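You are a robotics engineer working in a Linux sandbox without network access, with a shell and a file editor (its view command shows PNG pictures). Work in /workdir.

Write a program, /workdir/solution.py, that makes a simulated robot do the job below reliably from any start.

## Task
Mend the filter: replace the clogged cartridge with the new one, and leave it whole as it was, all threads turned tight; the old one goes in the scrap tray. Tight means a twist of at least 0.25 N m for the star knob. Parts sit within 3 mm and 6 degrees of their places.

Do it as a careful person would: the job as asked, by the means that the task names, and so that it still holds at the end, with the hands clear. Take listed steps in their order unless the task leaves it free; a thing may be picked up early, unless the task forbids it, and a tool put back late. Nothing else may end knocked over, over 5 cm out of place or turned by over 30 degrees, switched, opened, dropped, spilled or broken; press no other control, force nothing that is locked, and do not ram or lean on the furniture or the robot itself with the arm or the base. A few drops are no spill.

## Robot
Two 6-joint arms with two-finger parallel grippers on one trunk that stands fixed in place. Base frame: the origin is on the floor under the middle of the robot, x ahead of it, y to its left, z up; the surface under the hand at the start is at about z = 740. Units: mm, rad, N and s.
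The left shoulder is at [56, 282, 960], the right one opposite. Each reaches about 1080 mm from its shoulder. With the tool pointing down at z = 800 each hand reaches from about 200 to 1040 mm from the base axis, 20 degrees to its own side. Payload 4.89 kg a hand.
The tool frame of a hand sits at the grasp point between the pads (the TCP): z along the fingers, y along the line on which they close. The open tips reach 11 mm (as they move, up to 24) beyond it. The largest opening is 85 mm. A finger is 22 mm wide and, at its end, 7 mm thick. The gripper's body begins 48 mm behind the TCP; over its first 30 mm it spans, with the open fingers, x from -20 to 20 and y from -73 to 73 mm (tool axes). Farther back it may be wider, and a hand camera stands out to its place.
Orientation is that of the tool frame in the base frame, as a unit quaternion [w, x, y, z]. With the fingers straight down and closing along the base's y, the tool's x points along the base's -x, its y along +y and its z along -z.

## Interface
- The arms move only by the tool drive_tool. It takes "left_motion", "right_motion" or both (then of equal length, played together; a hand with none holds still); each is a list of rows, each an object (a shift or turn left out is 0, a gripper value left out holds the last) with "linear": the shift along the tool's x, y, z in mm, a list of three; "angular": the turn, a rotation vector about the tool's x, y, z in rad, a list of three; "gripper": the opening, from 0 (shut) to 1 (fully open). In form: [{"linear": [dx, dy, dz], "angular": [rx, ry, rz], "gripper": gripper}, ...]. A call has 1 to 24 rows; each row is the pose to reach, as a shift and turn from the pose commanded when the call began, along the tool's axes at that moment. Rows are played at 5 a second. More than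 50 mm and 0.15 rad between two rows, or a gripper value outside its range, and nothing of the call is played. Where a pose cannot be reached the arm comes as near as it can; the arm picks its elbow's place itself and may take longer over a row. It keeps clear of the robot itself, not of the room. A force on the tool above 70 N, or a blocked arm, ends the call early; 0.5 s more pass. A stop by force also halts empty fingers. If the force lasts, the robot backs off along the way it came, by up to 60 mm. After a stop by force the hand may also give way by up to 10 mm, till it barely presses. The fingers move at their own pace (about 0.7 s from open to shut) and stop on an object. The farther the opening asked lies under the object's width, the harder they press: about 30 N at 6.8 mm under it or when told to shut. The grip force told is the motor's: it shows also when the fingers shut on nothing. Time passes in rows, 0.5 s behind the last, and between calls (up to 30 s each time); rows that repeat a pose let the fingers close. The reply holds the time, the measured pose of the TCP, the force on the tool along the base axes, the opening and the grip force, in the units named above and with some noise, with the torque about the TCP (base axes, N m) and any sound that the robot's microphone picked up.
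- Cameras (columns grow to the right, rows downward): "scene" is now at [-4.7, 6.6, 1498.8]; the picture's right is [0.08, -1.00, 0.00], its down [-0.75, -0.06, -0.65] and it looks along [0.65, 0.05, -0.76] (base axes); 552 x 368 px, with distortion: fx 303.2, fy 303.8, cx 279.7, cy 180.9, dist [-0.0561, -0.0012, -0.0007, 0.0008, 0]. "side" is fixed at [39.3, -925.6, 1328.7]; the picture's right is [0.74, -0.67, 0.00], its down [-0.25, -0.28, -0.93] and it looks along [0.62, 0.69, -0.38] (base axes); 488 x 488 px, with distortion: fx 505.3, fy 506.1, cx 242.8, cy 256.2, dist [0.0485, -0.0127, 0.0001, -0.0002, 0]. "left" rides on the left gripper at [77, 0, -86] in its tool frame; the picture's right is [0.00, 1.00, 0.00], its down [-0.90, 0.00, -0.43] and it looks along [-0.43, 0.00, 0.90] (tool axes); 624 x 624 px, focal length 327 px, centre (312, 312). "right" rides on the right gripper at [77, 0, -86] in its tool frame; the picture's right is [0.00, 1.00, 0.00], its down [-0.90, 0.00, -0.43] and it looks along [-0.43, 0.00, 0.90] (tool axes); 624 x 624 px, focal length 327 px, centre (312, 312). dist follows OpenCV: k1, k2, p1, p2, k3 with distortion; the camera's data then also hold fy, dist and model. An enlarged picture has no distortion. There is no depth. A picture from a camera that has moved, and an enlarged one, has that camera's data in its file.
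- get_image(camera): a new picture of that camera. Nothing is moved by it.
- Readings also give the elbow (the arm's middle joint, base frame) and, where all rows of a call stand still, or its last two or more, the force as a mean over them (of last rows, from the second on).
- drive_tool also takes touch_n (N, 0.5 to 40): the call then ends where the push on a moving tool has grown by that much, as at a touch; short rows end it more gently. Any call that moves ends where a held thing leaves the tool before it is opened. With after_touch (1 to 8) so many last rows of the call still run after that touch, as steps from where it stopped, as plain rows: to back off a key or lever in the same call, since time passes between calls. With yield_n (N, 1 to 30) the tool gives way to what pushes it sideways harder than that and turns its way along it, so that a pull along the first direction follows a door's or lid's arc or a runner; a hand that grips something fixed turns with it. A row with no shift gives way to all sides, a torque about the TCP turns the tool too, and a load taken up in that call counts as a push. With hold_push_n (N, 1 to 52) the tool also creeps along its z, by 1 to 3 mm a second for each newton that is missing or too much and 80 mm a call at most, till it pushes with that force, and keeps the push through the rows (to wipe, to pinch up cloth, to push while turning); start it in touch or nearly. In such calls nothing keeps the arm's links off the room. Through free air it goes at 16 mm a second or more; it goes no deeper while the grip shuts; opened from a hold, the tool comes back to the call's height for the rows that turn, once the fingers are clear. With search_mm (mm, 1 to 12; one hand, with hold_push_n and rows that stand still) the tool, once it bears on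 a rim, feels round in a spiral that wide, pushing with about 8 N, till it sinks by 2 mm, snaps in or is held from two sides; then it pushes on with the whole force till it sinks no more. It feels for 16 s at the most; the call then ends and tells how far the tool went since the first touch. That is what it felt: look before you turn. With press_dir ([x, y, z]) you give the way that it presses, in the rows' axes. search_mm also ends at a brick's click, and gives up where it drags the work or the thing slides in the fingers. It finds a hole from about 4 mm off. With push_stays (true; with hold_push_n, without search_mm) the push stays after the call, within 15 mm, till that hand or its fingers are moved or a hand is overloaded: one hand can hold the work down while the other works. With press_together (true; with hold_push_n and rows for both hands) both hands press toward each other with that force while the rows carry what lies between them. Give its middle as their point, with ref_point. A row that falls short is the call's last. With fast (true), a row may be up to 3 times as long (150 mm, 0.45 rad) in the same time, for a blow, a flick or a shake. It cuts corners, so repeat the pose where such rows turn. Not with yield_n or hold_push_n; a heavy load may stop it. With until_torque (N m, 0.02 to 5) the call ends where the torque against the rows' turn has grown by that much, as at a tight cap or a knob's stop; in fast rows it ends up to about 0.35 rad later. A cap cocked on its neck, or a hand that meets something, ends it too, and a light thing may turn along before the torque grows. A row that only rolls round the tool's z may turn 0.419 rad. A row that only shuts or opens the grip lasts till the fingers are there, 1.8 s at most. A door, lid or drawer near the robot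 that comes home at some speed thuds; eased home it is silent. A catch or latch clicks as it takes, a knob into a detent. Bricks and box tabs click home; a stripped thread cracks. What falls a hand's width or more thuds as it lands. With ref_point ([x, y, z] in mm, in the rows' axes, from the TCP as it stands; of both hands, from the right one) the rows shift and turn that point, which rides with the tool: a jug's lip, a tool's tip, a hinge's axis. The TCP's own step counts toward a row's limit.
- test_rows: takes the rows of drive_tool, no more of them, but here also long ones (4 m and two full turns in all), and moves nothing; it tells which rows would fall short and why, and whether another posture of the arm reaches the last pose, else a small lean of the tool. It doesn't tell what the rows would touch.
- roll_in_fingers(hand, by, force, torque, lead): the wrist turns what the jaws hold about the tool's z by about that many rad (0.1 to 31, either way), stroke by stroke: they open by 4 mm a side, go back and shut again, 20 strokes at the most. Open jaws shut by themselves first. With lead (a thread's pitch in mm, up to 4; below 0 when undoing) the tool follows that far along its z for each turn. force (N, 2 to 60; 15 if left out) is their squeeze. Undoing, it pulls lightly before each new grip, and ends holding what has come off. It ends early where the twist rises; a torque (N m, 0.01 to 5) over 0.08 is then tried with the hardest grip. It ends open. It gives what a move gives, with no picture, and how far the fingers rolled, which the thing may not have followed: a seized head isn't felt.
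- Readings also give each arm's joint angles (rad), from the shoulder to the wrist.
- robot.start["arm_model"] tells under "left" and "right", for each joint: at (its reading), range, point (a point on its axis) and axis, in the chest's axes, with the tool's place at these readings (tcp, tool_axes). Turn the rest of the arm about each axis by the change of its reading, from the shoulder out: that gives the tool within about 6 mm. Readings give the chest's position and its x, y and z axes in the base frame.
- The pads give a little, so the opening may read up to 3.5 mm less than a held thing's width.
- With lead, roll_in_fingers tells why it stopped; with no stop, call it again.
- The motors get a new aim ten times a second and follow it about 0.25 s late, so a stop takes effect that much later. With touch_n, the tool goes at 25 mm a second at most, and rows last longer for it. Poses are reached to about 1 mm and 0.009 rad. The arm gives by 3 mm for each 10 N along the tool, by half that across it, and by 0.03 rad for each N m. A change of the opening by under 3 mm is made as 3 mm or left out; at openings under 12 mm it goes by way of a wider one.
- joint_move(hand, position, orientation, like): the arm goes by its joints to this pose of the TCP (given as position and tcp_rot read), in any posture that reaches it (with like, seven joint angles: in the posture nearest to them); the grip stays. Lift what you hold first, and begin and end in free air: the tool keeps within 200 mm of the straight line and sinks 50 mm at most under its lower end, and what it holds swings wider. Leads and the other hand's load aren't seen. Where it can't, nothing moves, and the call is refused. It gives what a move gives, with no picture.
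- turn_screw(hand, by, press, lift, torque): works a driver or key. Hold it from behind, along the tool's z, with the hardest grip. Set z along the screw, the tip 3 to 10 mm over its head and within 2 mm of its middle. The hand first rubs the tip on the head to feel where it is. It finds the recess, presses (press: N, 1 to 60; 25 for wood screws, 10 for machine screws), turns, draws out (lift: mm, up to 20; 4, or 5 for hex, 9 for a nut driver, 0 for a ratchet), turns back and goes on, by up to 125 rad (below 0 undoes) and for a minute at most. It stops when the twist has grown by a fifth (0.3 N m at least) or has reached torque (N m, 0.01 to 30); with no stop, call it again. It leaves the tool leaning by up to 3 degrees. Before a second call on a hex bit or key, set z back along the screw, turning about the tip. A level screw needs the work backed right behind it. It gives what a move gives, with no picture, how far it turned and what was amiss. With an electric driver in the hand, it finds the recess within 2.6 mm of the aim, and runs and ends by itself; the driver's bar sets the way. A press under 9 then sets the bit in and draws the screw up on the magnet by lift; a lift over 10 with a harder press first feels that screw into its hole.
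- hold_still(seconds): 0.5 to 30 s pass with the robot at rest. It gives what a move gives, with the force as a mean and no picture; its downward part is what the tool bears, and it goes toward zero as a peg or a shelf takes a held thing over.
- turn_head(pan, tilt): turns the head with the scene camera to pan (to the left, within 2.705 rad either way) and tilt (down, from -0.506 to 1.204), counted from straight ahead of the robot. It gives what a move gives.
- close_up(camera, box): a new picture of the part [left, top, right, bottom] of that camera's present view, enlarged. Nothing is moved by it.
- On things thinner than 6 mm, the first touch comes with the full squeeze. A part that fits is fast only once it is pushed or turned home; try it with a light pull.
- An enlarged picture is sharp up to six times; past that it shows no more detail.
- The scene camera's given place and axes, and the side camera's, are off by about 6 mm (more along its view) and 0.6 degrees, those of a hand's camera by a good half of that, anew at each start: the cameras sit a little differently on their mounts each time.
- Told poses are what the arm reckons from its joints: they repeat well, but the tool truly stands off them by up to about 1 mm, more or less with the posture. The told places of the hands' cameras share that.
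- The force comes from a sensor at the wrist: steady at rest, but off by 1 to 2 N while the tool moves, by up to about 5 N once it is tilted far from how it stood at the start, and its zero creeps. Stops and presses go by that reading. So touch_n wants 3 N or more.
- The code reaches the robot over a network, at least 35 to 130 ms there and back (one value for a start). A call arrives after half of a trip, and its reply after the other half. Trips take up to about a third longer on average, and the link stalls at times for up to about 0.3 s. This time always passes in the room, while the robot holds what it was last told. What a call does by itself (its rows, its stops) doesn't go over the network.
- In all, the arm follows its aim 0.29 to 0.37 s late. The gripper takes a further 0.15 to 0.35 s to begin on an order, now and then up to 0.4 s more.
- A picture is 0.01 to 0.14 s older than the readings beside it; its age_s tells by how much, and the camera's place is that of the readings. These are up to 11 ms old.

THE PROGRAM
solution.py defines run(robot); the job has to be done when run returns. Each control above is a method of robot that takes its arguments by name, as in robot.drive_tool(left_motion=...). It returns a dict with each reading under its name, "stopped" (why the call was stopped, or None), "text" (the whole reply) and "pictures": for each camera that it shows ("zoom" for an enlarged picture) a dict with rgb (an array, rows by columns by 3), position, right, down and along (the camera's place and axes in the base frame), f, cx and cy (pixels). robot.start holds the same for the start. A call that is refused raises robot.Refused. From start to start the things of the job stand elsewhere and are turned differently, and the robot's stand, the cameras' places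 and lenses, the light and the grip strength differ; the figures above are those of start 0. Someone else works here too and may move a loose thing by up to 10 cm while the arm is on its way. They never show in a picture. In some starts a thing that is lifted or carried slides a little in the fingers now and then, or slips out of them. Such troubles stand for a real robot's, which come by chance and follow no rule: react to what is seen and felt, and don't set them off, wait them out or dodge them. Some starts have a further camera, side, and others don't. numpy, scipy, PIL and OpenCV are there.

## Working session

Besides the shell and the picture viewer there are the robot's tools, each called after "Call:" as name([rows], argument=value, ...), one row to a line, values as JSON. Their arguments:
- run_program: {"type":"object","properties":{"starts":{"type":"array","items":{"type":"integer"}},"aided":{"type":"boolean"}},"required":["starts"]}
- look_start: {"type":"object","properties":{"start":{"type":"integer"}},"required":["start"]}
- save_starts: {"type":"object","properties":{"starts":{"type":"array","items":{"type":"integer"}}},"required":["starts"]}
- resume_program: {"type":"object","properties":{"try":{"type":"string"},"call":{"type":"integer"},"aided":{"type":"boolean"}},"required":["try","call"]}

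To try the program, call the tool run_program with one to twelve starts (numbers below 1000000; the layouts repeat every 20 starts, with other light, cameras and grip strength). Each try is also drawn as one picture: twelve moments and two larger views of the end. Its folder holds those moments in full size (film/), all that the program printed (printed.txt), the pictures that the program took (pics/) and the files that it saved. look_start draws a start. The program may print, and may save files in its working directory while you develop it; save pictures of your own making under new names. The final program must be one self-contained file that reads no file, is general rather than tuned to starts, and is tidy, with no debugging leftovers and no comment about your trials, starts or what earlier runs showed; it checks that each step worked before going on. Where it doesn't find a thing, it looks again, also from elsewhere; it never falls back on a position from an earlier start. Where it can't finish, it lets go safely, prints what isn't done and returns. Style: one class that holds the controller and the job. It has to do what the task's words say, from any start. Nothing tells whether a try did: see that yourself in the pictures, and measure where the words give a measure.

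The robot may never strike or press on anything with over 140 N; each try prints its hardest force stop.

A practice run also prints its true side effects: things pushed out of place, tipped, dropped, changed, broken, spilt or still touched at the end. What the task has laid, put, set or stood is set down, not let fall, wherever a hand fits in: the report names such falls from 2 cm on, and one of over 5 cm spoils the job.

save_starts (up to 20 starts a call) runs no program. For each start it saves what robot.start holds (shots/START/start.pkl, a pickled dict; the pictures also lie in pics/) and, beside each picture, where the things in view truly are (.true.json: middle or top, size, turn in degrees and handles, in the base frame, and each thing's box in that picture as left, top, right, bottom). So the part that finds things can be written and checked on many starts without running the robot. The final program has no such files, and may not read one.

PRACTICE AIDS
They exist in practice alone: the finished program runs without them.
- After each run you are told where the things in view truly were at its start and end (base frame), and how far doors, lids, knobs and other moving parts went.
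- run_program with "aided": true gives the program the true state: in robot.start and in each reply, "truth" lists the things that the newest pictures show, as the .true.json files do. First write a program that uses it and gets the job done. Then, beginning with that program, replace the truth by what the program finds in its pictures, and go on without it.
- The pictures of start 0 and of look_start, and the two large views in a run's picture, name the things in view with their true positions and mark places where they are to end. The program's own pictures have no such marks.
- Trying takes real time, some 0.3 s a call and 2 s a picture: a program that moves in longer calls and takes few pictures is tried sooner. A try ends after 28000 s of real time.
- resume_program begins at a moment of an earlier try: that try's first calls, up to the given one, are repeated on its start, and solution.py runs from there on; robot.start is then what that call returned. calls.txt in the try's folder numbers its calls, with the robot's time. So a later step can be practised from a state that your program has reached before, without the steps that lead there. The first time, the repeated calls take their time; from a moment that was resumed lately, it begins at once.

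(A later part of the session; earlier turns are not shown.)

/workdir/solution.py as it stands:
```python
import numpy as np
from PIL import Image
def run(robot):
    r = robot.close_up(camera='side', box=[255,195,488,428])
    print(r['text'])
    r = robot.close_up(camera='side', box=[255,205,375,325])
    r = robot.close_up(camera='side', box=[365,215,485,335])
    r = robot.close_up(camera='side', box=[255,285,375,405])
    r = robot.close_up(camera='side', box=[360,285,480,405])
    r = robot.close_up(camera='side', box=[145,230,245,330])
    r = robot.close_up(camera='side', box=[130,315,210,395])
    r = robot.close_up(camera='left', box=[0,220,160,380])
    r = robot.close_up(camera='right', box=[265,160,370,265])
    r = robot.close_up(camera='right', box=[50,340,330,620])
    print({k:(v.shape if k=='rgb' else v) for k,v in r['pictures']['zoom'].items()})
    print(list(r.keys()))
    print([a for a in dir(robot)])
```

Call:
run_program(starts=[0], aided=true)

```text
start 0: the program ran to its end; ended at 1 s after 10 calls; force stops 0; side effects: none; picture: runs/002_start0/film.png
truly, at the start (base frame, mm): new cartridge middle [509.0, -194.0, 769.0], turned -63.0 degrees; filter bowl middle [690.0, -50.0, 837.0], turned -90.0 degrees; sealing collar middle [690.0, -50.0, 894.0], turned -90.0 degrees; star knob middle [690.0, -50.0, 911.0], turned -90.0 degrees; scrap top [720.0, 230.0, 744.0], turned -90.0 degrees; scrap tray middle [720.0, 230.0, 755.0], turned -90.0 degrees
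truly, at the end (base frame, mm): new cartridge middle [509.0, -194.0, 769.0], turned -63.0 degrees; filter bowl middle [690.0, -50.0, 837.0], turned -90.0 degrees; sealing collar middle [690.0, -50.0, 894.0], turned -90.0 degrees; star knob middle [690.0, -50.0, 911.0], turned -90.0 degrees; scrap top [720.0, 230.0, 744.0], turned -90.0 degrees; scrap tray middle [720.0, 230.0, 755.0], turned -90.0 degrees
2.11 times; it has an f, cx and cy of its own
{'position': array([ 446.2, -202.6, 1208.1]), 'right': array([3.e-04, 1.e+00, 0.e+00]), 'down': array([ 9.024e-01, -3.000e-04,  4.308e-01]), 'along': array([ 4.308e-01, -1.000e-04, -9.024e-01]), 'f': 729.4, 'cx': 583.9, 'cy': -62.4, 'age_s': 0.016, 'rgb': (624, 624, 3)}
['stopped', 'text', '2.23 times; it has an f, cx and cy of its own', 'truth', 'pictures']
['Refused', '__class__', '__delattr__', '__dict__', '__dir__', '__doc__', '__eq__', '__firstlineno__', '__format__', '__ge__', '__getattr__', '__getattribute__', '__getstate__', '__gt__', '__hash__', '__init__', '__init_subclass__', '__le__', '__lt__', '__module__', '__ne__', '__new__', '__reduce__', '__reduce_ex__', '__repr__', '__setattr__', '__sizeof__', '__static_attributes__', '__str__', '__subclasshook__', '__weakref__', '_answer', '_n', 'start']
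```

```bash
cd /workdir; ls -R runs/002_start0; cat runs/002_start0/calls.txt
```

```text
runs/002_start0:
calls.txt
film
film.png
pics
printed.txt
solution.py

runs/002_start0/film:
00_0s.png
01_0s.png
02_0s.png
03_0s.png
04_0s.png
05_0s.png
06_1s.png
07_1s.png
08_1s.png
09_1s.png
10_1s.png
11_1s.png

runs/002_start0/pics:
000_left.json
000_left.png
000_right.json
000_right.png
000_scene.json
000_scene.png
000_side.json
000_side.png
001_zoom.json
001_zoom.png
002_zoom.json
002_zoom.png
003_zoom.json
003_zoom.png
004_zoom.json
004_zoom.png
005_zoom.json
005_zoom.png
006_zoom.json
006_zoom.png
007_zoom.json
007_zoom.png
008_zoom.json
008_zoom.png
009_zoom.json
009_zoom.png
010_zoom.json
010_zoom.png
1 0.1 s close_up
2 0.1 s close_up
3 0.2 s close_up
4 0.3 s close_up
5 0.3 s close_up
6 0.4 s close_up
7 0.4 s close_up
8 0.5 s close_up
9 0.6 s close_up
10 0.6 s close_up
```

```bash
cd /workdir; cat > mont.py <<'EOF'
import sys
from PIL import Image
def mont(files,out,cols=3,size=None):
    ims=[Image.open(f).convert('RGB') for f in files]
    if size: ims=[im.resize((size,int(size*im.height/im.width)),Image.LANCZOS) for im in ims]
    w=max(i.width for i in ims);h=max(i.height for i in ims)
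    rows=(len(ims)+cols-1)//cols
    W=Image.new('RGB',(w*cols,h*rows))
    for j,im in enumerate(ims): W.paste(im,((j%cols)*w,(j//cols)*h))
    W.save(out)
if __name__=='__main__':
    mont(sys.argv[4:],sys.argv[1],int(sys.argv[2]),int(sys.argv[3]) or None)
EOF
cd runs/002_start0/pics; python3 /workdir/mont.py /workdir/pics/m.png 3 0 00[1-9]_zoom.png
```

```text
(no output)
```

View /workdir/pics/m.png

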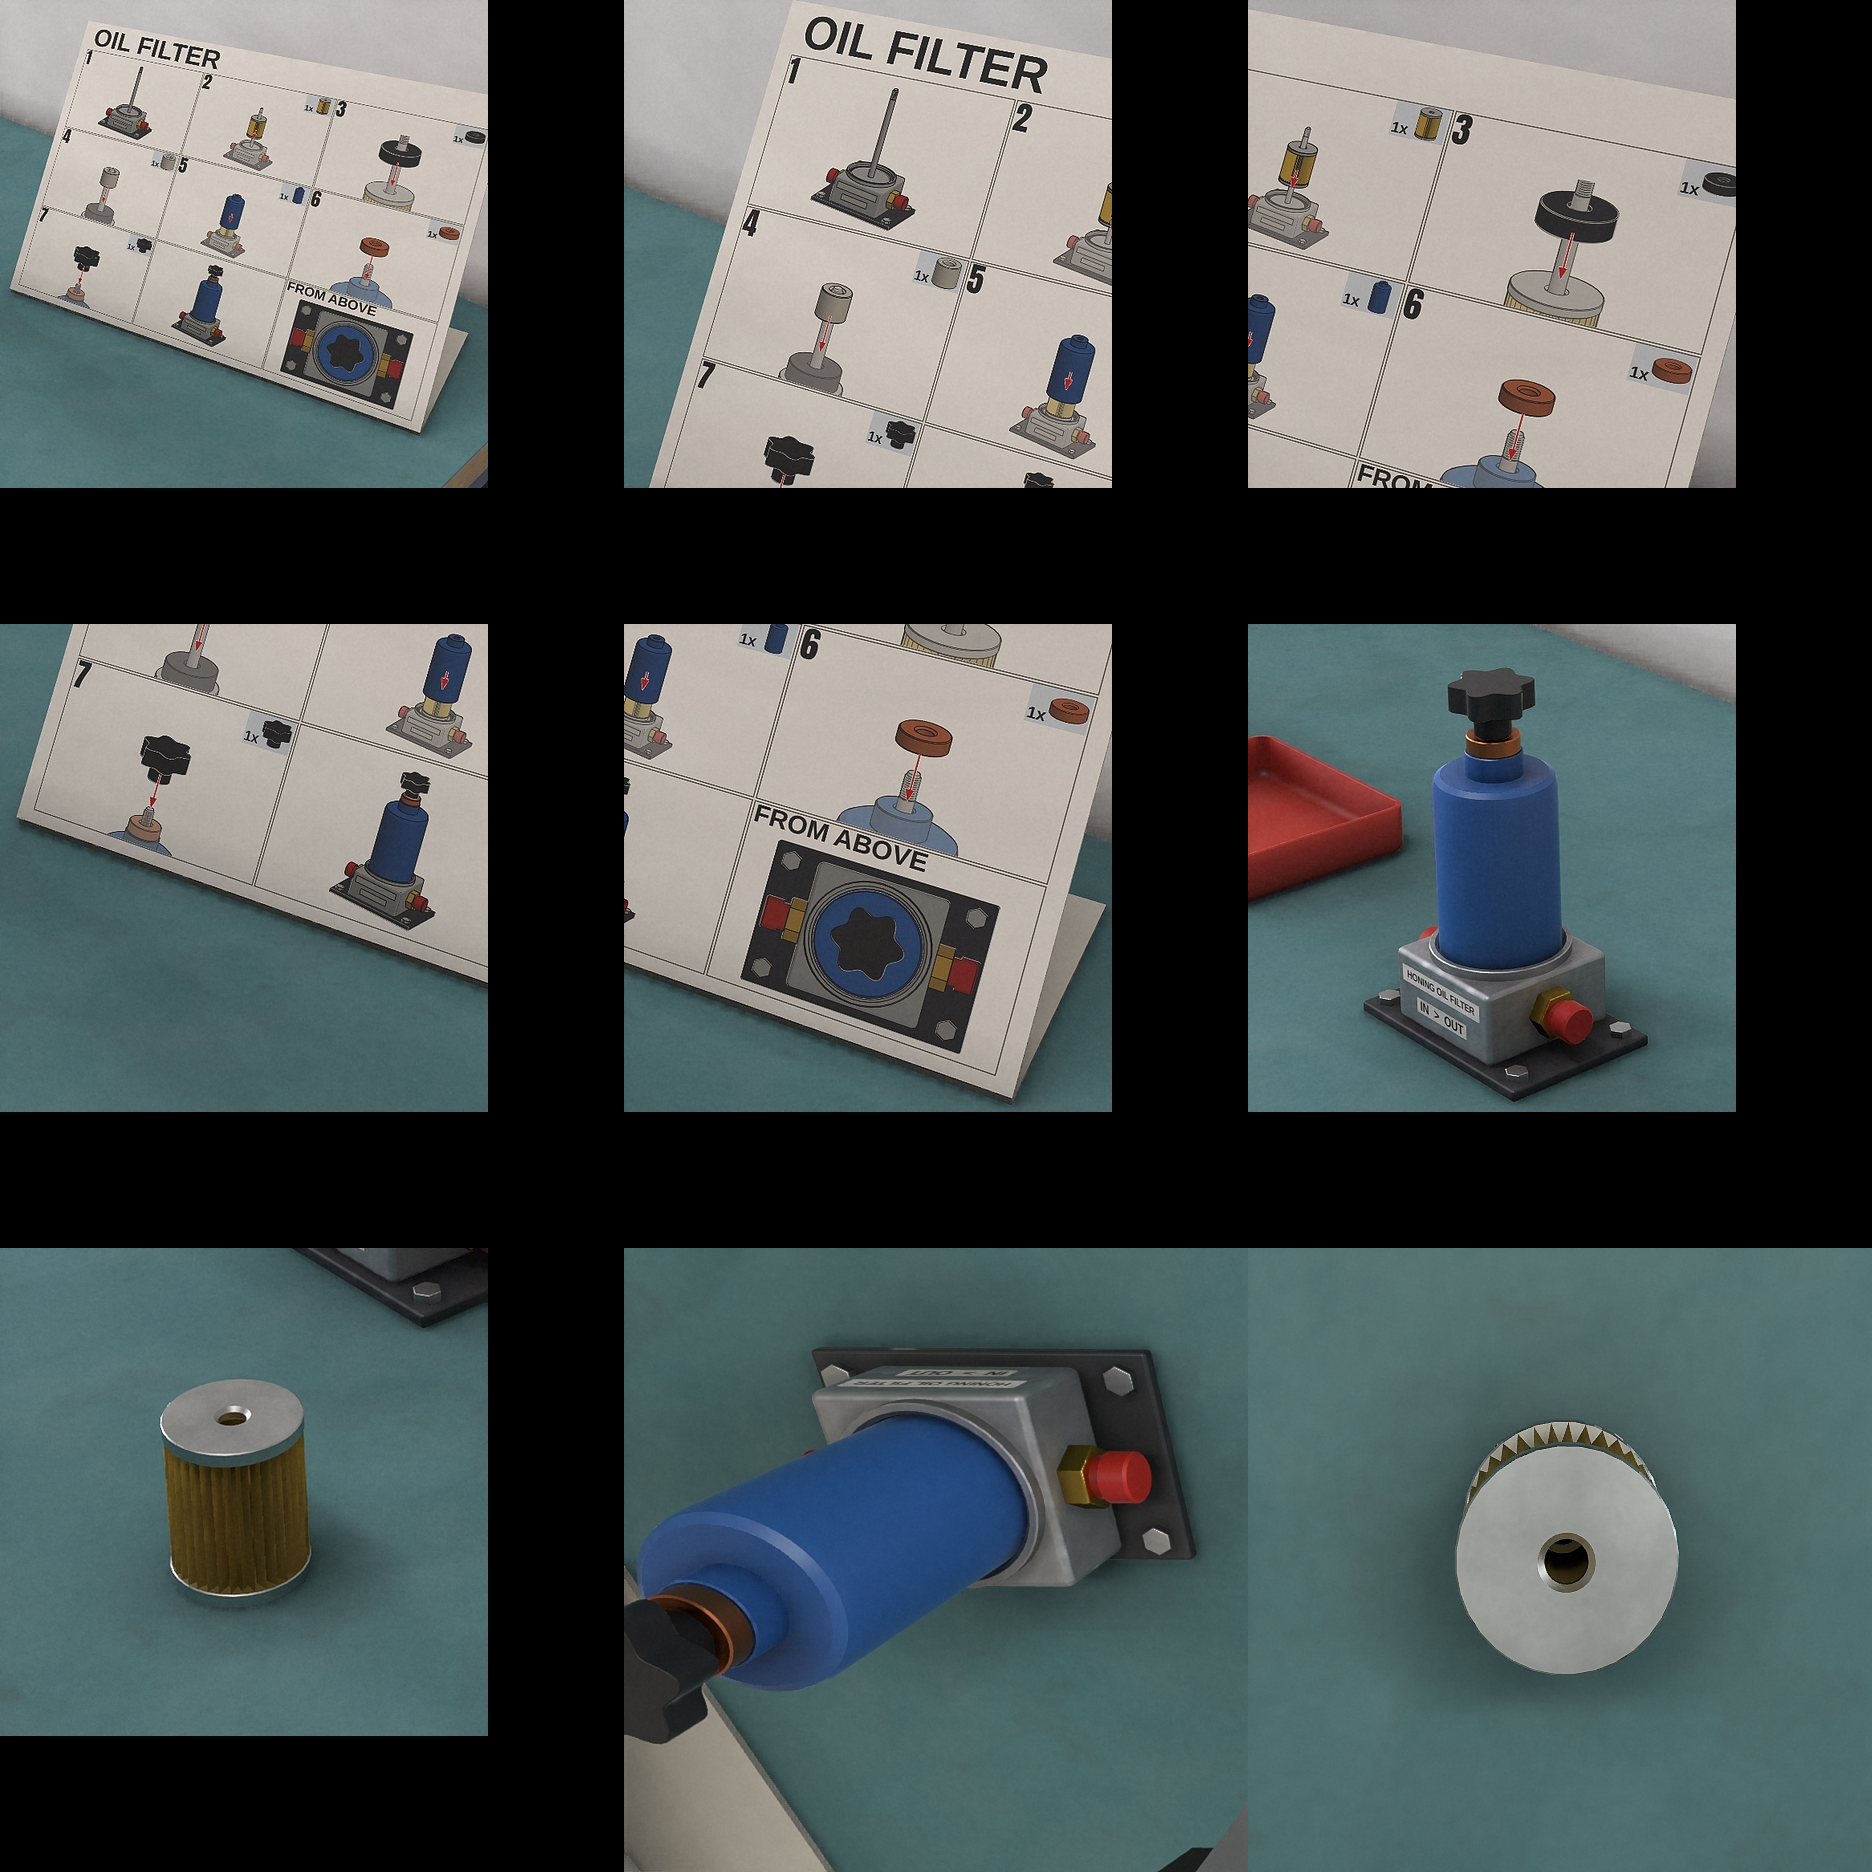

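```bash
cd /workdir; mkdir -p dev; cat > dev/lib.py <<'EOF'
import numpy as np, time, pickle
from scipy.spatial.transform import Rotation as Rot
np.set_printoptions(precision=2, suppress=True, linewidth=200)
DOWN = np.diag([-1., 1., -1.])
def Rz(a): return Rot.from_rotvec([0,0,a]).as_matrix()
def Ry(a): return Rot.from_rotvec([0,a,0]).as_matrix()
def ori(yaw=0., tilt=0.):
    return Rz(yaw) @ Ry(-tilt) @ DOWN
class C:
    def __init__(s, robot):
        s.r = robot; s.last = dict(robot.start); s.truth = {}
        s.note(robot.start)
    def note(s, rep):
        s.last.update(rep)
        for t in rep.get('truth', []) or []: s.truth[t['name']] = t
        return rep
    def call(s, name, **k):
        t=time.time()
        rep = s.note(getattr(s.r, name)(**k))
        s.dt=time.time()-t
        return rep
    def pose(s, h):
        q = s.last[h+'_tcp_rot']
        return np.array(s.last[h+'_position'], float), Rot.from_quat([q[1], q[2], q[3], q[0]]).as_matrix()
    def show(s, h, tag=''):
        l = s.last
        print(tag, 't', l['t'], 'p', l[h+'_position'], 'q', l[h+'_tcp_rot'], 'F', l[h+'_contact_force'], 'T', l[h+'_ft_torque'], 'w', l[h+'_gripper_width'], 'g', l[h+'_grasp_force'], 'stop', l['stopped'])
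    def move(s, h, p=None, R=None, grip=None, step=40., astep=0.14, hold=0, **k):
        p0, R0 = s.pose(h)
        p = p0 if p is None else np.array(p, float); R = R0 if R is None else R
        d = R0.T @ (p - p0); w = Rot.from_matrix(R0.T @ R).as_rotvec()
        n = int(max(1, np.ceil(np.linalg.norm(d)/step), np.ceil(np.linalg.norm(w)/astep)))
        if n + hold > 24:
            f = 20/n
            rep = s.move(h, p0 + f*(p-p0)*0.999, R0 @ Rot.from_rotvec(w*f*0.999).as_matrix(), grip, step, astep, **k)
            if rep['stopped']: return rep
            return s.move(h, p, R, grip, step, astep, hold, **k)
        rows = []
        for i in list(range(1, n+1)) + [n]*hold:
            row = {'linear': (d*i/n).tolist(), 'angular': (w*i/n).tolist()}
            if grip is not None: row['gripper'] = float(grip)
            rows.append(row)
        return s.call('drive_tool', **{h+'_motion': rows}, **k)
    def rel(s, h, d, **k):
        p0, R0 = s.pose(h)
        return s.move(h, p0+np.array(d, float), R0, **k)
    def grip(s, h, mm, n=1):
        return s.call('drive_tool', **{h+'_motion': [{'gripper': float(np.clip(mm/85., 0, 1))}]*n})
    def tr(s, *names):
        for n, t in s.truth.items():
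            if not names or any(a in n for a in names): print('   ', {k: v for k, v in t.items() if k != 'box'})
EOF
cat > dev/e1.py <<'EOF'
def run(robot):
    c = C(robot); h='right'
    rep = c.move(h, [690,-50,1000], ori())
    print(rep['text'], list(rep), list(rep['pictures']), c.dt)
    rep = c.move(h, [690,-50,960], ori(), grip=60/85)
    c.show(h)
    c.call('get_image', camera='right'); print(c.dt)
    rep = c.move(h, [690,-50,928], ori(), step=10); c.show(h)
    rep = c.move(h, [690,-50,928], ori(), hold=3); c.show(h)
    c.call('close_up', camera='side', box=[145,200,245,300])
    rep = c.grip(h, 0); c.show(h,'shut')
    c.call('close_up', camera='side', box=[145,200,245,300])
    c.call('get_image', camera='right')
    rep = c.call('roll_in_fingers', hand=h, by=-31, force=30, lead=-1.25)
    print(rep['text'], c.dt)
    c.call('close_up', camera='side', box=[145,200,245,300]); c.tr('knob')
EOF
cat dev/lib.py dev/e1.py > solution.py
```

```text
(no output)
```

Call:
run_program(starts=[0], aided=true)

```text
start 0: the program ran to its end; ended at 80 s after 11 calls; force stops 0; side effects: none; picture: runs/003_start0/film.png
truly, at the start (base frame, mm): new cartridge middle [509.0, -194.0, 769.0], turned -63.0 degrees; filter bowl middle [690.0, -50.0, 837.0], turned -90.0 degrees; sealing collar middle [690.0, -50.0, 894.0], turned -90.0 degrees; star knob middle [690.0, -50.0, 911.0], turned -90.0 degrees; scrap top [720.0, 230.0, 744.0], turned -90.0 degrees; scrap tray middle [720.0, 230.0, 755.0], turned -90.0 degrees
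truly, at the end (base frame, mm): new cartridge middle [509.0, -194.0, 769.0], turned -63.0 degrees; filter bowl middle [690.0, -50.0, 837.0], turned -90.0 degrees; sealing collar middle [690.0, -50.0, 894.0], turned -90.0 degrees; star knob middle [690.0, -50.0, 914.0], turned 80.0 degrees; scrap top [720.0, 230.0, 744.0], turned -90.0 degrees; scrap tray middle [720.0, 230.0, 755.0], turned -90.0 degrees; leaflet middle [872.0, -406.0, 873.0], turned -77.0 degrees
]
right_tcp_rot: [-0.001, 0.001, 1.0, -0.001]
right_contact_force: [0.1, 0.0, 0.4]
right_ft_torque: [0.02, 0.0, -0.02]
right_gripper_width: 85.3
right_grasp_force: 0.0
right_joint angles: [0.347, 0.581, 0.0, 1.18, 1.758, 1.573, 0.351]
right_elbow: [277.0, -333.9, 1315.1]
right joints allow a turn about the tool's z of: [2.618, -3.316]
chest position: [-0.1, -0.1, 960.0]
chest axes: [[1.0, 0.0001, 0.0], [-0.0001, 1.0, 0.0], [0.0, 0.0, 1.0]]
head pan, tilt: [0.082, 0.859] ['stopped', 'text', 't', 'left_position', 'left_tcp_rot', 'left_contact_force', 'left_ft_torque', 'left_gripper_width', 'left_grasp_force', 'left_joint angles', 'left_elbow', 'right_position', 'right_tcp_rot', 'right_contact_force', 'right_ft_torque', 'right_gripper_width', 'right_grasp_force', 'right_joint angles', 'right_elbow', "right joints allow a turn about the tool's z of", 'chest position', 'chest axes', 'head pan, tilt', 'truth', 'pictures'] [] 0.4562656879425049
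 t 3.6 p [689.9, -50.6, 960.8] q [-0.001, 0.001, 1.0, -0.001] F [0.2, 0.1, 0.3] T [-0.01, 0.02, 0.02] w 60.3 g 0.0 stop None
0.5208051204681396
 t 5.2 p [690.5, -49.4, 928.0] q [0.001, -0.002, 1.0, 0.003] F [-0.1, 0.0, 0.4] T [0.0, -0.02, -0.01] w 60.0 g 0.1 stop None
 t 6.7 p [690.5, -50.6, 928.1] q [0.002, 0.002, 1.0, -0.002] F [0.1, 0.0, 0.4] T [-0.02, -0.01, -0.01] w 60.3 g 0.1 stop None
shut t 8.0 p [689.7, -50.6, 928.1] q [0.002, 0.002, 1.0, -0.003] F [0.3, -0.7, 0.9] T [-0.08, 0.04, 0.0] w 40.3 g 29.9 stop None
t: 79.8
left_position: [598.4, 270.5, 1131.6]
left_tcp_rot: [0.001, 0.0, 1.0, 0.0]
left_contact_force: [-1.3, 0.0, 0.0]
left_mean force: [-1.17, -0.04, 0.1]
left_ft_torque: [-0.01, -0.17, -0.01]
left_gripper_width: 85.3
left_grasp_force: 0.0
left_joint angles: [0.028, 0.119, 0.0, 1.473, 1.593, 1.571, 0.028]
left_elbow: [110.0, 412.0, 1382.1]
right_position: [690.4, -51.3, 932.2]
right_tcp_rot: [-0.009, 0.996, -0.092, -0.003]
right_contact_force: [0.0, 0.1, -0.5]
right_mean force: [-0.09, 0.13, -0.49]
right_ft_torque: [-0.02, -0.02, 0.0]
right_gripper_width: 60.0
right_grasp_force: 0.1
right_joint angles: [0.339, 0.621, 0.0, 1.292, 1.916, 1.553, -2.618]
right_elbow: [290.9, -331.0, 1305.9]
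chest position: [-0.1, -0.1, 960.0]
chest axes: [[1.0, 0.0, 0.0], [0.0, 1.0, 0.0], [0.0, 0.0, 1.0]]
head pan, tilt: [0.082, 0.859]
fingers rolled: -15.533
strokes: 6 22.146912574768066
    {'name': 'star knob', 'centre': [690.0, -50.0, 914.0], 'size': [40.0, 38.0, 26.0], 'yaw': 80.0, 'tilt': 0, 'foot_top_z': [901.0, 927.0]}
```

```bash
cd /workdir; d=$(ls -d runs/* | tail -1); cat $d/printed.txt; cat $d/calls.txt; ls $d/pics
```

```text
t: 2.1
left_position: [598.3, 270.6, 1131.7]
left_tcp_rot: [0.001, 0.0, 1.0, 0.0]
left_contact_force: [-0.7, 0.3, 0.8]
left_ft_torque: [-0.01, -0.09, -0.01]
left_gripper_width: 85.3
left_grasp_force: 0.1
left_joint angles: [0.028, 0.119, 0.0, 1.475, 1.593, 1.571, 0.028]
left_elbow: [110.0, 412.0, 1382.1]
right_position: [689.5, -49.4, 999.4]
right_tcp_rot: [-0.001, 0.001, 1.0, -0.001]
right_contact_force: [0.1, 0.0, 0.4]
right_ft_torque: [0.02, 0.0, -0.02]
right_gripper_width: 85.3
right_grasp_force: 0.0
right_joint angles: [0.347, 0.581, 0.0, 1.18, 1.758, 1.573, 0.351]
right_elbow: [277.0, -333.9, 1315.1]
right joints allow a turn about the tool's z of: [2.618, -3.316]
chest position: [-0.1, -0.1, 960.0]
chest axes: [[1.0, 0.0001, 0.0], [-0.0001, 1.0, 0.0], [0.0, 0.0, 1.0]]
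head pan, tilt: [0.082, 0.859] ['stopped', 'text', 't', 'left_position', 'left_tcp_rot', 'left_contact_force', 'left_ft_torque', 'left_gripper_width', 'left_grasp_force', 'left_joint angles', 'left_elbow', 'right_position', 'right_tcp_rot', 'right_contact_force', 'right_ft_torque', 'right_gripper_width', 'right_grasp_force', 'right_joint angles', 'right_elbow', "right joints allow a turn about the tool's z of", 'chest position', 'chest axes', 'head pan, tilt', 'truth', 'pictures'] [] 0.4562656879425049
 t 3.6 p [689.9, -50.6, 960.8] q [-0.001, 0.001, 1.0, -0.001] F [0.2, 0.1, 0.3] T [-0.01, 0.02, 0.02] w 60.3 g 0.0 stop None
0.5208051204681396
 t 5.2 p [690.5, -49.4, 928.0] q [0.001, -0.002, 1.0, 0.003] F [-0.1, 0.0, 0.4] T [0.0, -0.02, -0.01] w 60.0 g 0.1 stop None
 t 6.7 p [690.5, -50.6, 928.1] q [0.002, 0.002, 1.0, -0.002] F [0.1, 0.0, 0.4] T [-0.02, -0.01, -0.01] w 60.3 g 0.1 stop None
shut t 8.0 p [689.7, -50.6, 928.1] q [0.002, 0.002, 1.0, -0.003] F [0.3, -0.7, 0.9] T [-0.08, 0.04, 0.0] w 40.3 g 29.9 stop None
t: 79.8
left_position: [598.4, 270.5, 1131.6]
left_tcp_rot: [0.001, 0.0, 1.0, 0.0]
left_contact_force: [-1.3, 0.0, 0.0]
left_mean force: [-1.17, -0.04, 0.1]
left_ft_torque: [-0.01, -0.17, -0.01]
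left_gripper_width: 85.3
left_grasp_force: 0.0
left_joint angles: [0.028, 0.119, 0.0, 1.473, 1.593, 1.571, 0.028]
left_elbow: [110.0, 412.0, 1382.1]
right_position: [690.4, -51.3, 932.2]
right_tcp_rot: [-0.009, 0.996, -0.092, -0.003]
right_contact_force: [0.0, 0.1, -0.5]
right_mean force: [-0.09, 0.13, -0.49]
right_ft_torque: [-0.02, -0.02, 0.0]
right_gripper_width: 60.0
right_grasp_force: 0.1
right_joint angles: [0.339, 0.621, 0.0, 1.292, 1.916, 1.553, -2.618]
right_elbow: [290.9, -331.0, 1305.9]
chest position: [-0.1, -0.1, 960.0]
chest axes: [[1.0, 0.0, 0.0], [0.0, 1.0, 0.0], [0.0, 0.0, 1.0]]
head pan, tilt: [0.082, 0.859]
fingers rolled: -15.533
strokes: 6 22.146912574768066
    {'name': 'star knob', 'centre': [690.0, -50.0, 914.0], 'size': [40.0, 38.0, 26.0], 'yaw': 80.0, 'tilt': 0, 'foot_top_z': [901.0, 927.0]}
1 2.1 s drive_tool
2 3.6 s drive_tool
3 3.7 s get_image
4 5.2 s drive_tool
5 6.7 s drive_tool
6 6.7 s close_up
7 8.0 s drive_tool
8 8.1 s close_up
9 8.1 s get_image
10 79.8 s roll_in_fingers
11 79.8 s close_up
000_left.json
000_left.png
000_right.json
000_right.png
000_scene.json
000_scene.png
000_side.json
000_side.png
003_right.json
003_right.png
007_zoom.json
007_zoom.png
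009_zoom.json
009_zoom.png
010_right.json
010_right.png
013_zoom.json
013_zoom.png
```

```bash
cd /workdir/runs/003_start0/pics; python3 /workdir/mont.py /workdir/pics/m.png 3 488 003_right.png 010_right.png 007_zoom.png 009_zoom.png 013_zoom.png
```

```text
(no output)
```

View /workdir/pics/m.png

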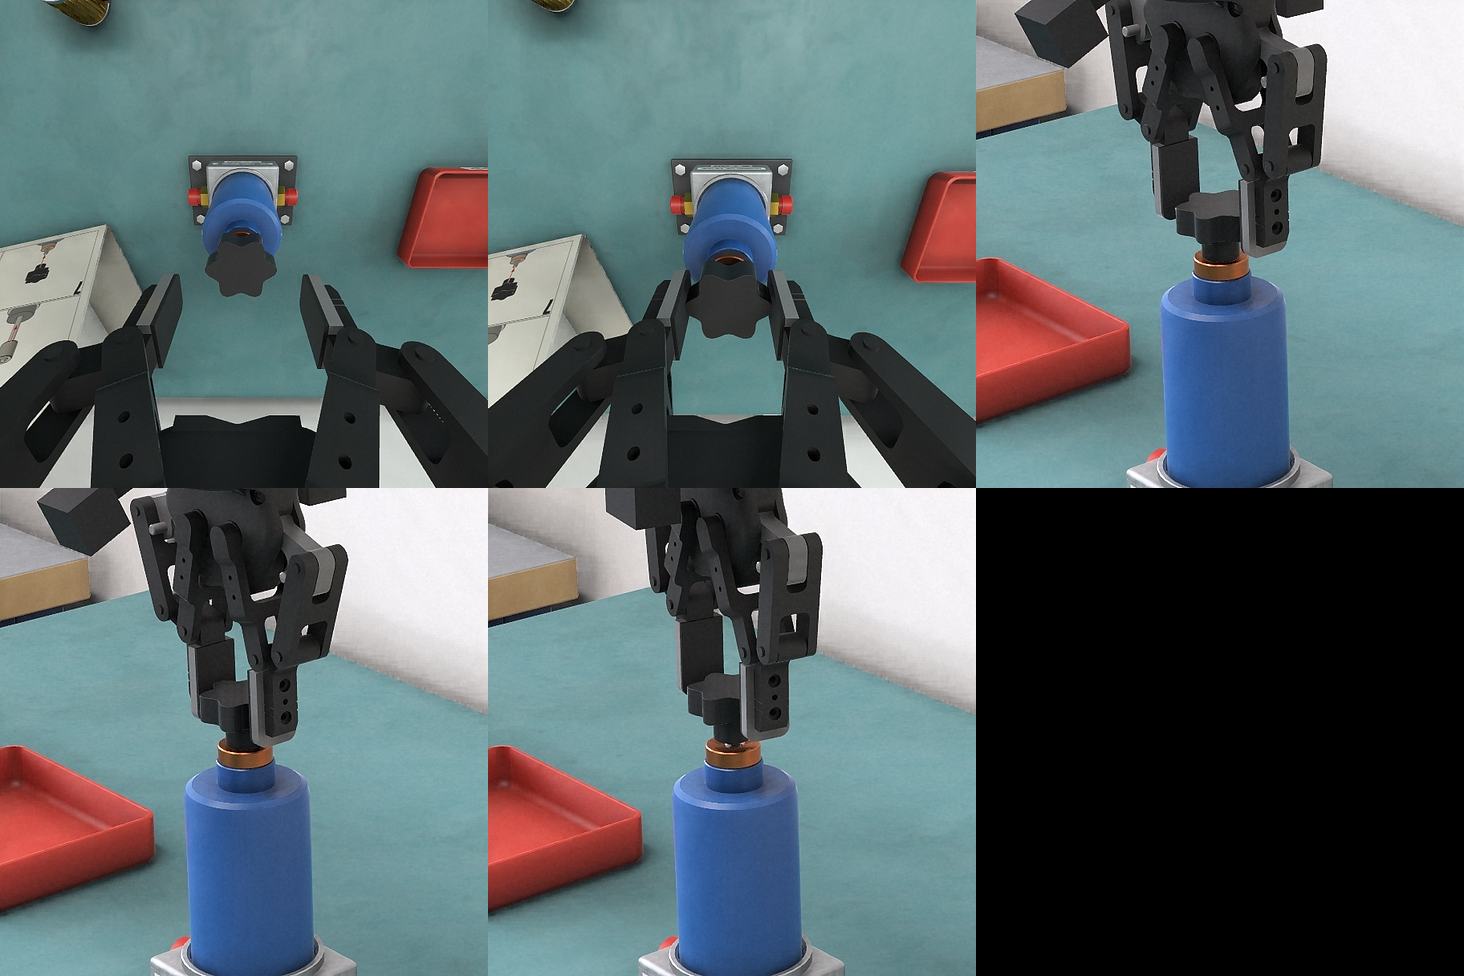

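```bash
cd /workdir; cat > dev/e1.py <<'EOF'
def run(robot):
    c = C(robot); h='right'
    c.call('hold_still', seconds=0.5)
    for i in range(5):
        rep = c.call('roll_in_fingers', hand=h, by=-31, force=30, lead=-1.25)
        print(rep['text'].split('head pan')[1], c.dt, rep['stopped']); c.show(h)
        c.call('close_up', camera='side', box=[145,200,245,300]); c.tr('knob')
        if rep[h+'_grasp_force']>3: break
    c.rel(h,[0,0,40], step=10); c.show(h)
    c.call('close_up', camera='side', box=[145,180,245,280]); c.tr('knob')
EOF
cat dev/lib.py dev/e1.py > solution.py
```

```text
(no output)
```

Call:
resume_program(try="runs/003_start0", call=11, aided=true)

```text
start 0: the program ran to its end; ended at 216 s after 7 calls; force stops 0; side effects: of knob is still touched; picture: runs/004_start0/film.png
truly, at the start (base frame, mm): new cartridge middle [509.0, -194.0, 769.0], turned -63.0 degrees; filter bowl middle [690.0, -50.0, 837.0], turned -90.0 degrees; sealing collar middle [690.0, -50.0, 894.0], turned -90.0 degrees; star knob middle [690.0, -50.0, 911.0], turned -90.0 degrees; scrap top [720.0, 230.0, 744.0], turned -90.0 degrees; scrap tray middle [720.0, 230.0, 755.0], turned -90.0 degrees
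truly, at the end (base frame, mm): new cartridge middle [509.0, -194.0, 769.0], turned -63.0 degrees; filter bowl middle [690.0, -50.0, 837.0], turned -90.0 degrees; sealing collar middle [690.0, -50.0, 894.0], turned -90.0 degrees; star knob middle [690.0, -50.0, 964.0], turned 81.0 degrees; scrap top [720.0, 230.0, 744.0], turned -90.0 degrees; scrap tray middle [720.0, 230.0, 755.0], turned -90.0 degrees; leaflet middle [872.0, -406.0, 873.0], turned -77.0 degrees
, tilt: [0.082, 0.859]
fingers rolled: -12.566
strokes: 5 17.764336109161377 None
 t 151.1 p [690.1, -50.7, 935.3] q [0.001, 0.996, -0.087, -0.005] F [0.5, 0.0, -0.2] T [0.01, 0.07, 0.01] w 60.0 g 0.1 stop None
    {'name': 'star knob', 'centre': [690.0, -50.0, 917.0], 'size': [40.0, 38.0, 26.0], 'yaw': 81.0, 'tilt': 0, 'foot_top_z': [904.0, 930.0]}
, tilt: [0.082, 0.859]
fingers rolled: -12.566
strokes: 5
stopped: it has come off its thread and is still held 16.11955189704895 it has come off its thread and is still held
 t 214.8 p [690.2, -50.7, 943.2] q [0.003, 0.996, -0.091, 0.001] F [0.2, 0.4, -0.1] T [-0.05, 0.01, -0.02] w 40.3 g 30.3 stop it has come off its thread and is still held
    {'name': 'star knob', 'centre': [690.0, -50.0, 924.0], 'size': [40.0, 38.0, 26.0], 'yaw': 81.0, 'tilt': 1, 'foot_top_z': [910.0, 937.0]}
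 t 216.3 p [690.0, -50.8, 983.5] q [0.003, 0.996, -0.091, 0.001] F [0.2, 0.1, -0.6] T [0.0, 0.02, -0.02] w 40.3 g 29.5 stop None
    {'name': 'star knob', 'centre': [690.0, -50.0, 964.0], 'size': [40.0, 38.0, 26.0], 'yaw': 81.0, 'tilt': 1, 'foot_top_z': [950.0, 977.0]}
```

```bash
cd /workdir; cat > dev/e1.py <<'EOF'
def run(robot):
    c = C(robot); h='right'
    c.call('hold_still', seconds=0.5)
    c.call('close_up', camera='side', box=[145,200,245,300])
    c.move(h,[690,-50,990], ori(-1.5))
    c.move(h,[690,-50,990], ori(0))
    c.move(h,[560,-50,990], ori(0))
    c.move(h,[560,-50,785], ori(0)); c.show(h)
    c.rel(h,[0,0,-25], touch_n=4, step=2); c.show(h,'touch'); c.tr('knob')
    c.call('hold_still', seconds=0.5); c.show(h,'still')
    c.grip(h,60); c.show(h)
    c.move(h,[560,-50,980], ori(0)); 
    c.move(h,[690,-50,960], ori(0),grip=45/85); 
    c.call('get_image', camera='right')
    c.call('close_up', camera='right', box=[232,230,392,390])
    c.move(h,[690,-50,913], ori(0), step=15); c.show(h)
    c.call('close_up', camera='side', box=[145,200,245,300])
    c.grip(h,0); c.show(h)
    c.call('close_up', camera='side', box=[145,200,245,300])
    c.rel(h,[0,0,40], step=10); c.show(h)
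    c.call('close_up', camera='side', box=[145,200,245,300]); c.tr('collar','knob')
    c.call('close_up', camera='right', box=[232,280,392,440])
    c.move(h,[560,50,960], ori(0))
    c.move(h,[560,50,775], ori(0)); c.show(h)
    c.rel(h,[0,0,-25], touch_n=4, step=2); c.show(h,'touch'); c.tr('collar')
    c.grip(h,45); c.show(h)
    c.move(h,[560,50,980], ori(0)); 
    c.move(h,[690,-50,960], ori(0),grip=1); 
    c.call('close_up', camera='right', box=[232,230,392,390])
    c.move(h,[690,-50,872], ori(0), step=15, touch_n=8); c.show(h)
    c.grip(h,0); c.show(h)
    c.call('close_up', camera='side', box=[145,200,245,300])
    c.rel(h,[0,0,150], step=15); c.show(h)
    c.call('close_up', camera='side', box=[145,220,245,320]); c.tr()
    c.call('get_image', camera='right')
    c.call('close_up', camera='left', box=[0,220,160,380])
EOF
cat dev/lib.py dev/e1.py > solution.py
```

```text
(no output)
```

Call:
resume_program(try="runs/004_start0", call=18, aided=true)

```text
start 0: the program ran to its end; ended at 249 s after 34 calls; force stops 0; side effects: none; picture: runs/005_start0/film.png
truly, at the start (base frame, mm): new cartridge middle [509.0, -194.0, 769.0], turned -63.0 degrees; filter bowl middle [690.0, -50.0, 837.0], turned -90.0 degrees; sealing collar middle [690.0, -50.0, 894.0], turned -90.0 degrees; star knob middle [690.0, -50.0, 911.0], turned -90.0 degrees; scrap top [720.0, 230.0, 744.0], turned -90.0 degrees; scrap tray middle [720.0, 230.0, 755.0], turned -90.0 degrees
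truly, at the end (base frame, mm): new cartridge middle [509.0, -194.0, 769.0], turned -63.0 degrees; filter bowl middle [690.0, -50.0, 837.0], turned -90.0 degrees; sealing collar middle [690.0, -50.0, 894.0], turned -90.0 degrees; star knob middle [294.0, 283.0, 759.0], turned 155.0 degrees; scrap top [720.0, 230.0, 744.0], turned -90.0 degrees; scrap tray middle [720.0, 230.0, 755.0], turned -90.0 degrees
, 0.99, 0.139, 0.001] F [0.3, -0.1, 0.0] T [0.03, 0.02, -0.01] w 45.2 g 0.0 stop None
 t 232.2 p [687.0, -44.5, 959.8] q [0.009, 0.99, 0.139, 0.001] F [0.5, 0.2, 0.1] T [-0.02, 0.05, -0.01] w 0.0 g 24.1 stop None
 t 233.8 p [686.8, -44.7, 999.2] q [0.009, 0.99, 0.139, 0.001] F [0.0, 0.2, -0.4] T [0.0, -0.01, -0.01] w 0.0 g 24.2 stop None
    {'name': 'sealing collar', 'centre': [690.0, -50.0, 894.0], 'size': [26.0, 26.0, 8.0], 'yaw': -90.0, 'tilt': 0, 'foot_top_z': [890.0, 898.0]}
    {'name': 'star knob', 'centre': [294.0, 283.0, 759.0], 'size': [40.0, 38.0, 26.0], 'yaw': 155.0, 'tilt': 90, 'foot_top_z': [732.0, 786.0]}
 t 235.7 p [685.5, -42.6, 998.5] q [0.013, 0.99, 0.143, 0.001] F [0.2, -0.1, -0.1] T [0.03, 0.01, -0.01] w 0.0 g 24.1 stop None
touch t 238.9 p [685.6, -42.8, 973.6] q [0.013, 0.99, 0.143, 0.001] F [0.7, 0.3, 0.4] T [-0.04, 0.07, 0.02] w 0.0 g 23.9 stop None
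    {'name': 'sealing collar', 'centre': [690.0, -50.0, 894.0], 'size': [26.0, 26.0, 8.0], 'yaw': -90.0, 'tilt': 0, 'foot_top_z': [890.0, 898.0]}
 t 240.4 p [685.7, -42.8, 973.5] q [0.013, 0.99, 0.143, 0.001] F [0.5, 0.2, 0.2] T [-0.02, 0.06, 0.02] w 45.2 g 0.1 stop None
 t 243.8 p [684.5, -40.8, 973.7] q [0.013, 0.99, 0.143, 0.001] F [0.6, 0.3, 0.3] T [-0.02, 0.07, 0.01] w 85.3 g 0.0 stop None
 t 245.9 p [684.2, -40.3, 973.3] q [0.013, 0.99, 0.143, 0.003] F [0.3, 0.0, 0.0] T [0.02, 0.02, 0.0] w 0.0 g 21.9 stop None
 t 248.8 p [683.9, -39.5, 1123.5] q [0.013, 0.99, 0.143, 0.003] F [0.5, -0.1, -0.3] T [0.01, 0.05, -0.02] w 0.0 g 22.1 stop None
    {'name': 'new cartridge', 'centre': [509.0, -194.0, 769.0], 'size': [46.0, 46.0, 58.0], 'yaw': -63.0, 'tilt': 0, 'foot_top_z': [740.0, 798.0]}
    {'name': 'filter bowl', 'centre': [690.0, -50.0, 837.0], 'size': [60.0, 60.0, 106.0], 'yaw': -90.0, 'tilt': 0, 'foot_top_z': [784.0, 890.0]}
    {'name': 'sealing collar', 'centre': [690.0, -50.0, 894.0], 'size': [26.0, 26.0, 8.0], 'yaw': -90.0, 'tilt': 0, 'foot_top_z': [890.0, 898.0]}
    {'name': 'star knob', 'centre': [294.0, 283.0, 759.0], 'size': [40.0, 38.0, 26.0], 'yaw': 155.0, 'tilt': 90, 'foot_top_z': [732.0, 786.0]}
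    {'name': 'scrap', 'top': [720.0, 230.0, 744.0], 'size': [144.0, 114.0], 'yaw': -90.0}
    {'name': 'scrap tray', 'centre': [720.0, 230.0, 755.0], 'size': [150.0, 120.0, 30.0], 'yaw': -90.0, 'tilt': 0, 'foot_top_z': [740.0, 770.0]}
    {'name': 'leaflet', 'centre': [872.0, -406.0, 873.0], 'size': [420.0, 193.0, 265.0], 'yaw': -77.0, 'tilt': 0, 'foot_top_z': [740.0, 1005.0]}
```

```bash
cd /workdir; d=$(ls -d runs/* | tail -1); cat $d/printed.txt | head -20; tail -3 $d/calls.txt; ls $d/pics/*.png; cd $d/pics;  python3 /workdir/mont.py /workdir/pics/m.png 4 460 $(ls *.png | grep -v '^000')
```

```text
 t 221.7 p [688.1, -47.2, 984.9] q [0.006, 0.991, 0.136, 0.002] F [0.6, 0.4, -0.6] T [-0.04, 0.06, 0.0] w 40.3 g 29.2 stop None
touch t 224.9 p [688.1, -47.4, 959.5] q [0.006, 0.991, 0.136, 0.002] F [0.4, 0.3, 0.1] T [-0.04, 0.04, 0.0] w 40.3 g 29.7 stop None
    {'name': 'star knob', 'centre': [688.0, -47.0, 940.0], 'size': [40.0, 38.0, 26.0], 'yaw': 107.0, 'tilt': 2, 'foot_top_z': [926.0, 954.0]}
still t 226.0 p [688.1, -47.4, 959.6] q [0.006, 0.991, 0.136, 0.002] F [0.3, 0.0, 0.1] T [-0.01, 0.02, 0.01] w 40.3 g 29.4 stop None
 t 227.3 p [688.1, -47.4, 959.6] q [0.006, 0.991, 0.136, 0.002] F [0.2, 0.3, 0.4] T [-0.04, 0.01, 0.01] w 60.0 g 0.1 stop None
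 t 230.7 p [687.1, -44.6, 959.8] q [0.009, 0.99, 0.139, 0.001] F [0.3, -0.1, 0.0] T [0.03, 0.02, -0.01] w 45.2 g 0.0 stop None
 t 232.2 p [687.0, -44.5, 959.8] q [0.009, 0.99, 0.139, 0.001] F [0.5, 0.2, 0.1] T [-0.02, 0.05, -0.01] w 0.0 g 24.1 stop None
 t 233.8 p [686.8, -44.7, 999.2] q [0.009, 0.99, 0.139, 0.001] F [0.0, 0.2, -0.4] T [0.0, -0.01, -0.01] w 0.0 g 24.2 stop None
    {'name': 'sealing collar', 'centre': [690.0, -50.0, 894.0], 'size': [26.0, 26.0, 8.0], 'yaw': -90.0, 'tilt': 0, 'foot_top_z': [890.0, 898.0]}
    {'name': 'star knob', 'centre': [294.0, 283.0, 759.0], 'size': [40.0, 38.0, 26.0], 'yaw': 155.0, 'tilt': 90, 'foot_top_z': [732.0, 786.0]}
 t 235.7 p [685.5, -42.6, 998.5] q [0.013, 0.99, 0.143, 0.001] F [0.2, -0.1, -0.1] T [0.03, 0.01, -0.01] w 0.0 g 24.1 stop None
touch t 238.9 p [685.6, -42.8, 973.6] q [0.013, 0.99, 0.143, 0.001] F [0.7, 0.3, 0.4] T [-0.04, 0.07, 0.02] w 0.0 g 23.9 stop None
    {'name': 'sealing collar', 'centre': [690.0, -50.0, 894.0], 'size': [26.0, 26.0, 8.0], 'yaw': -90.0, 'tilt': 0, 'foot_top_z': [890.0, 898.0]}
 t 240.4 p [685.7, -42.8, 973.5] q [0.013, 0.99, 0.143, 0.001] F [0.5, 0.2, 0.2] T [-0.02, 0.06, 0.02] w 45.2 g 0.1 stop None
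 t 243.8 p [684.5, -40.8, 973.7] q [0.013, 0.99, 0.143, 0.001] F [0.6, 0.3, 0.3] T [-0.02, 0.07, 0.01] w 85.3 g 0.0 stop None
 t 245.9 p [684.2, -40.3, 973.3] q [0.013, 0.99, 0.143, 0.003] F [0.3, 0.0, 0.0] T [0.02, 0.02, 0.0] w 0.0 g 21.9 stop None
 t 248.8 p [683.9, -39.5, 1123.5] q [0.013, 0.99, 0.143, 0.003] F [0.5, -0.1, -0.3] T [0.01, 0.05, -0.02] w 0.0 g 22.1 stop None
    {'name': 'new cartridge', 'centre': [509.0, -194.0, 769.0], 'size': [46.0, 46.0, 58.0], 'yaw': -63.0, 'tilt': 0, 'foot_top_z': [740.0, 798.0]}
    {'name': 'filter bowl', 'centre': [690.0, -50.0, 837.0], 'size': [60.0, 60.0, 106.0], 'yaw': -90.0, 'tilt': 0, 'foot_top_z': [784.0, 890.0]}
    {'name': 'sealing collar', 'centre': [690.0, -50.0, 894.0], 'size': [26.0, 26.0, 8.0], 'yaw': -90.0, 'tilt': 0, 'foot_top_z': [890.0, 898.0]}
50 248.9 s close_up
51 248.9 s get_image
52 249.0 s close_up
runs/005_start0/pics/025_zoom.png
runs/005_start0/pics/027_zoom.png
runs/005_start0/pics/038_right.png
runs/005_start0/pics/039_zoom.png
runs/005_start0/pics/041_zoom.png
runs/005_start0/pics/043_zoom.png
runs/005_start0/pics/045_zoom.png
runs/005_start0/pics/046_zoom.png
runs/005_start0/pics/054_zoom.png
runs/005_start0/pics/057_zoom.png
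runs/005_start0/pics/059_zoom.png
runs/005_start0/pics/060_right.png
runs/005_start0/pics/061_zoom.png
```

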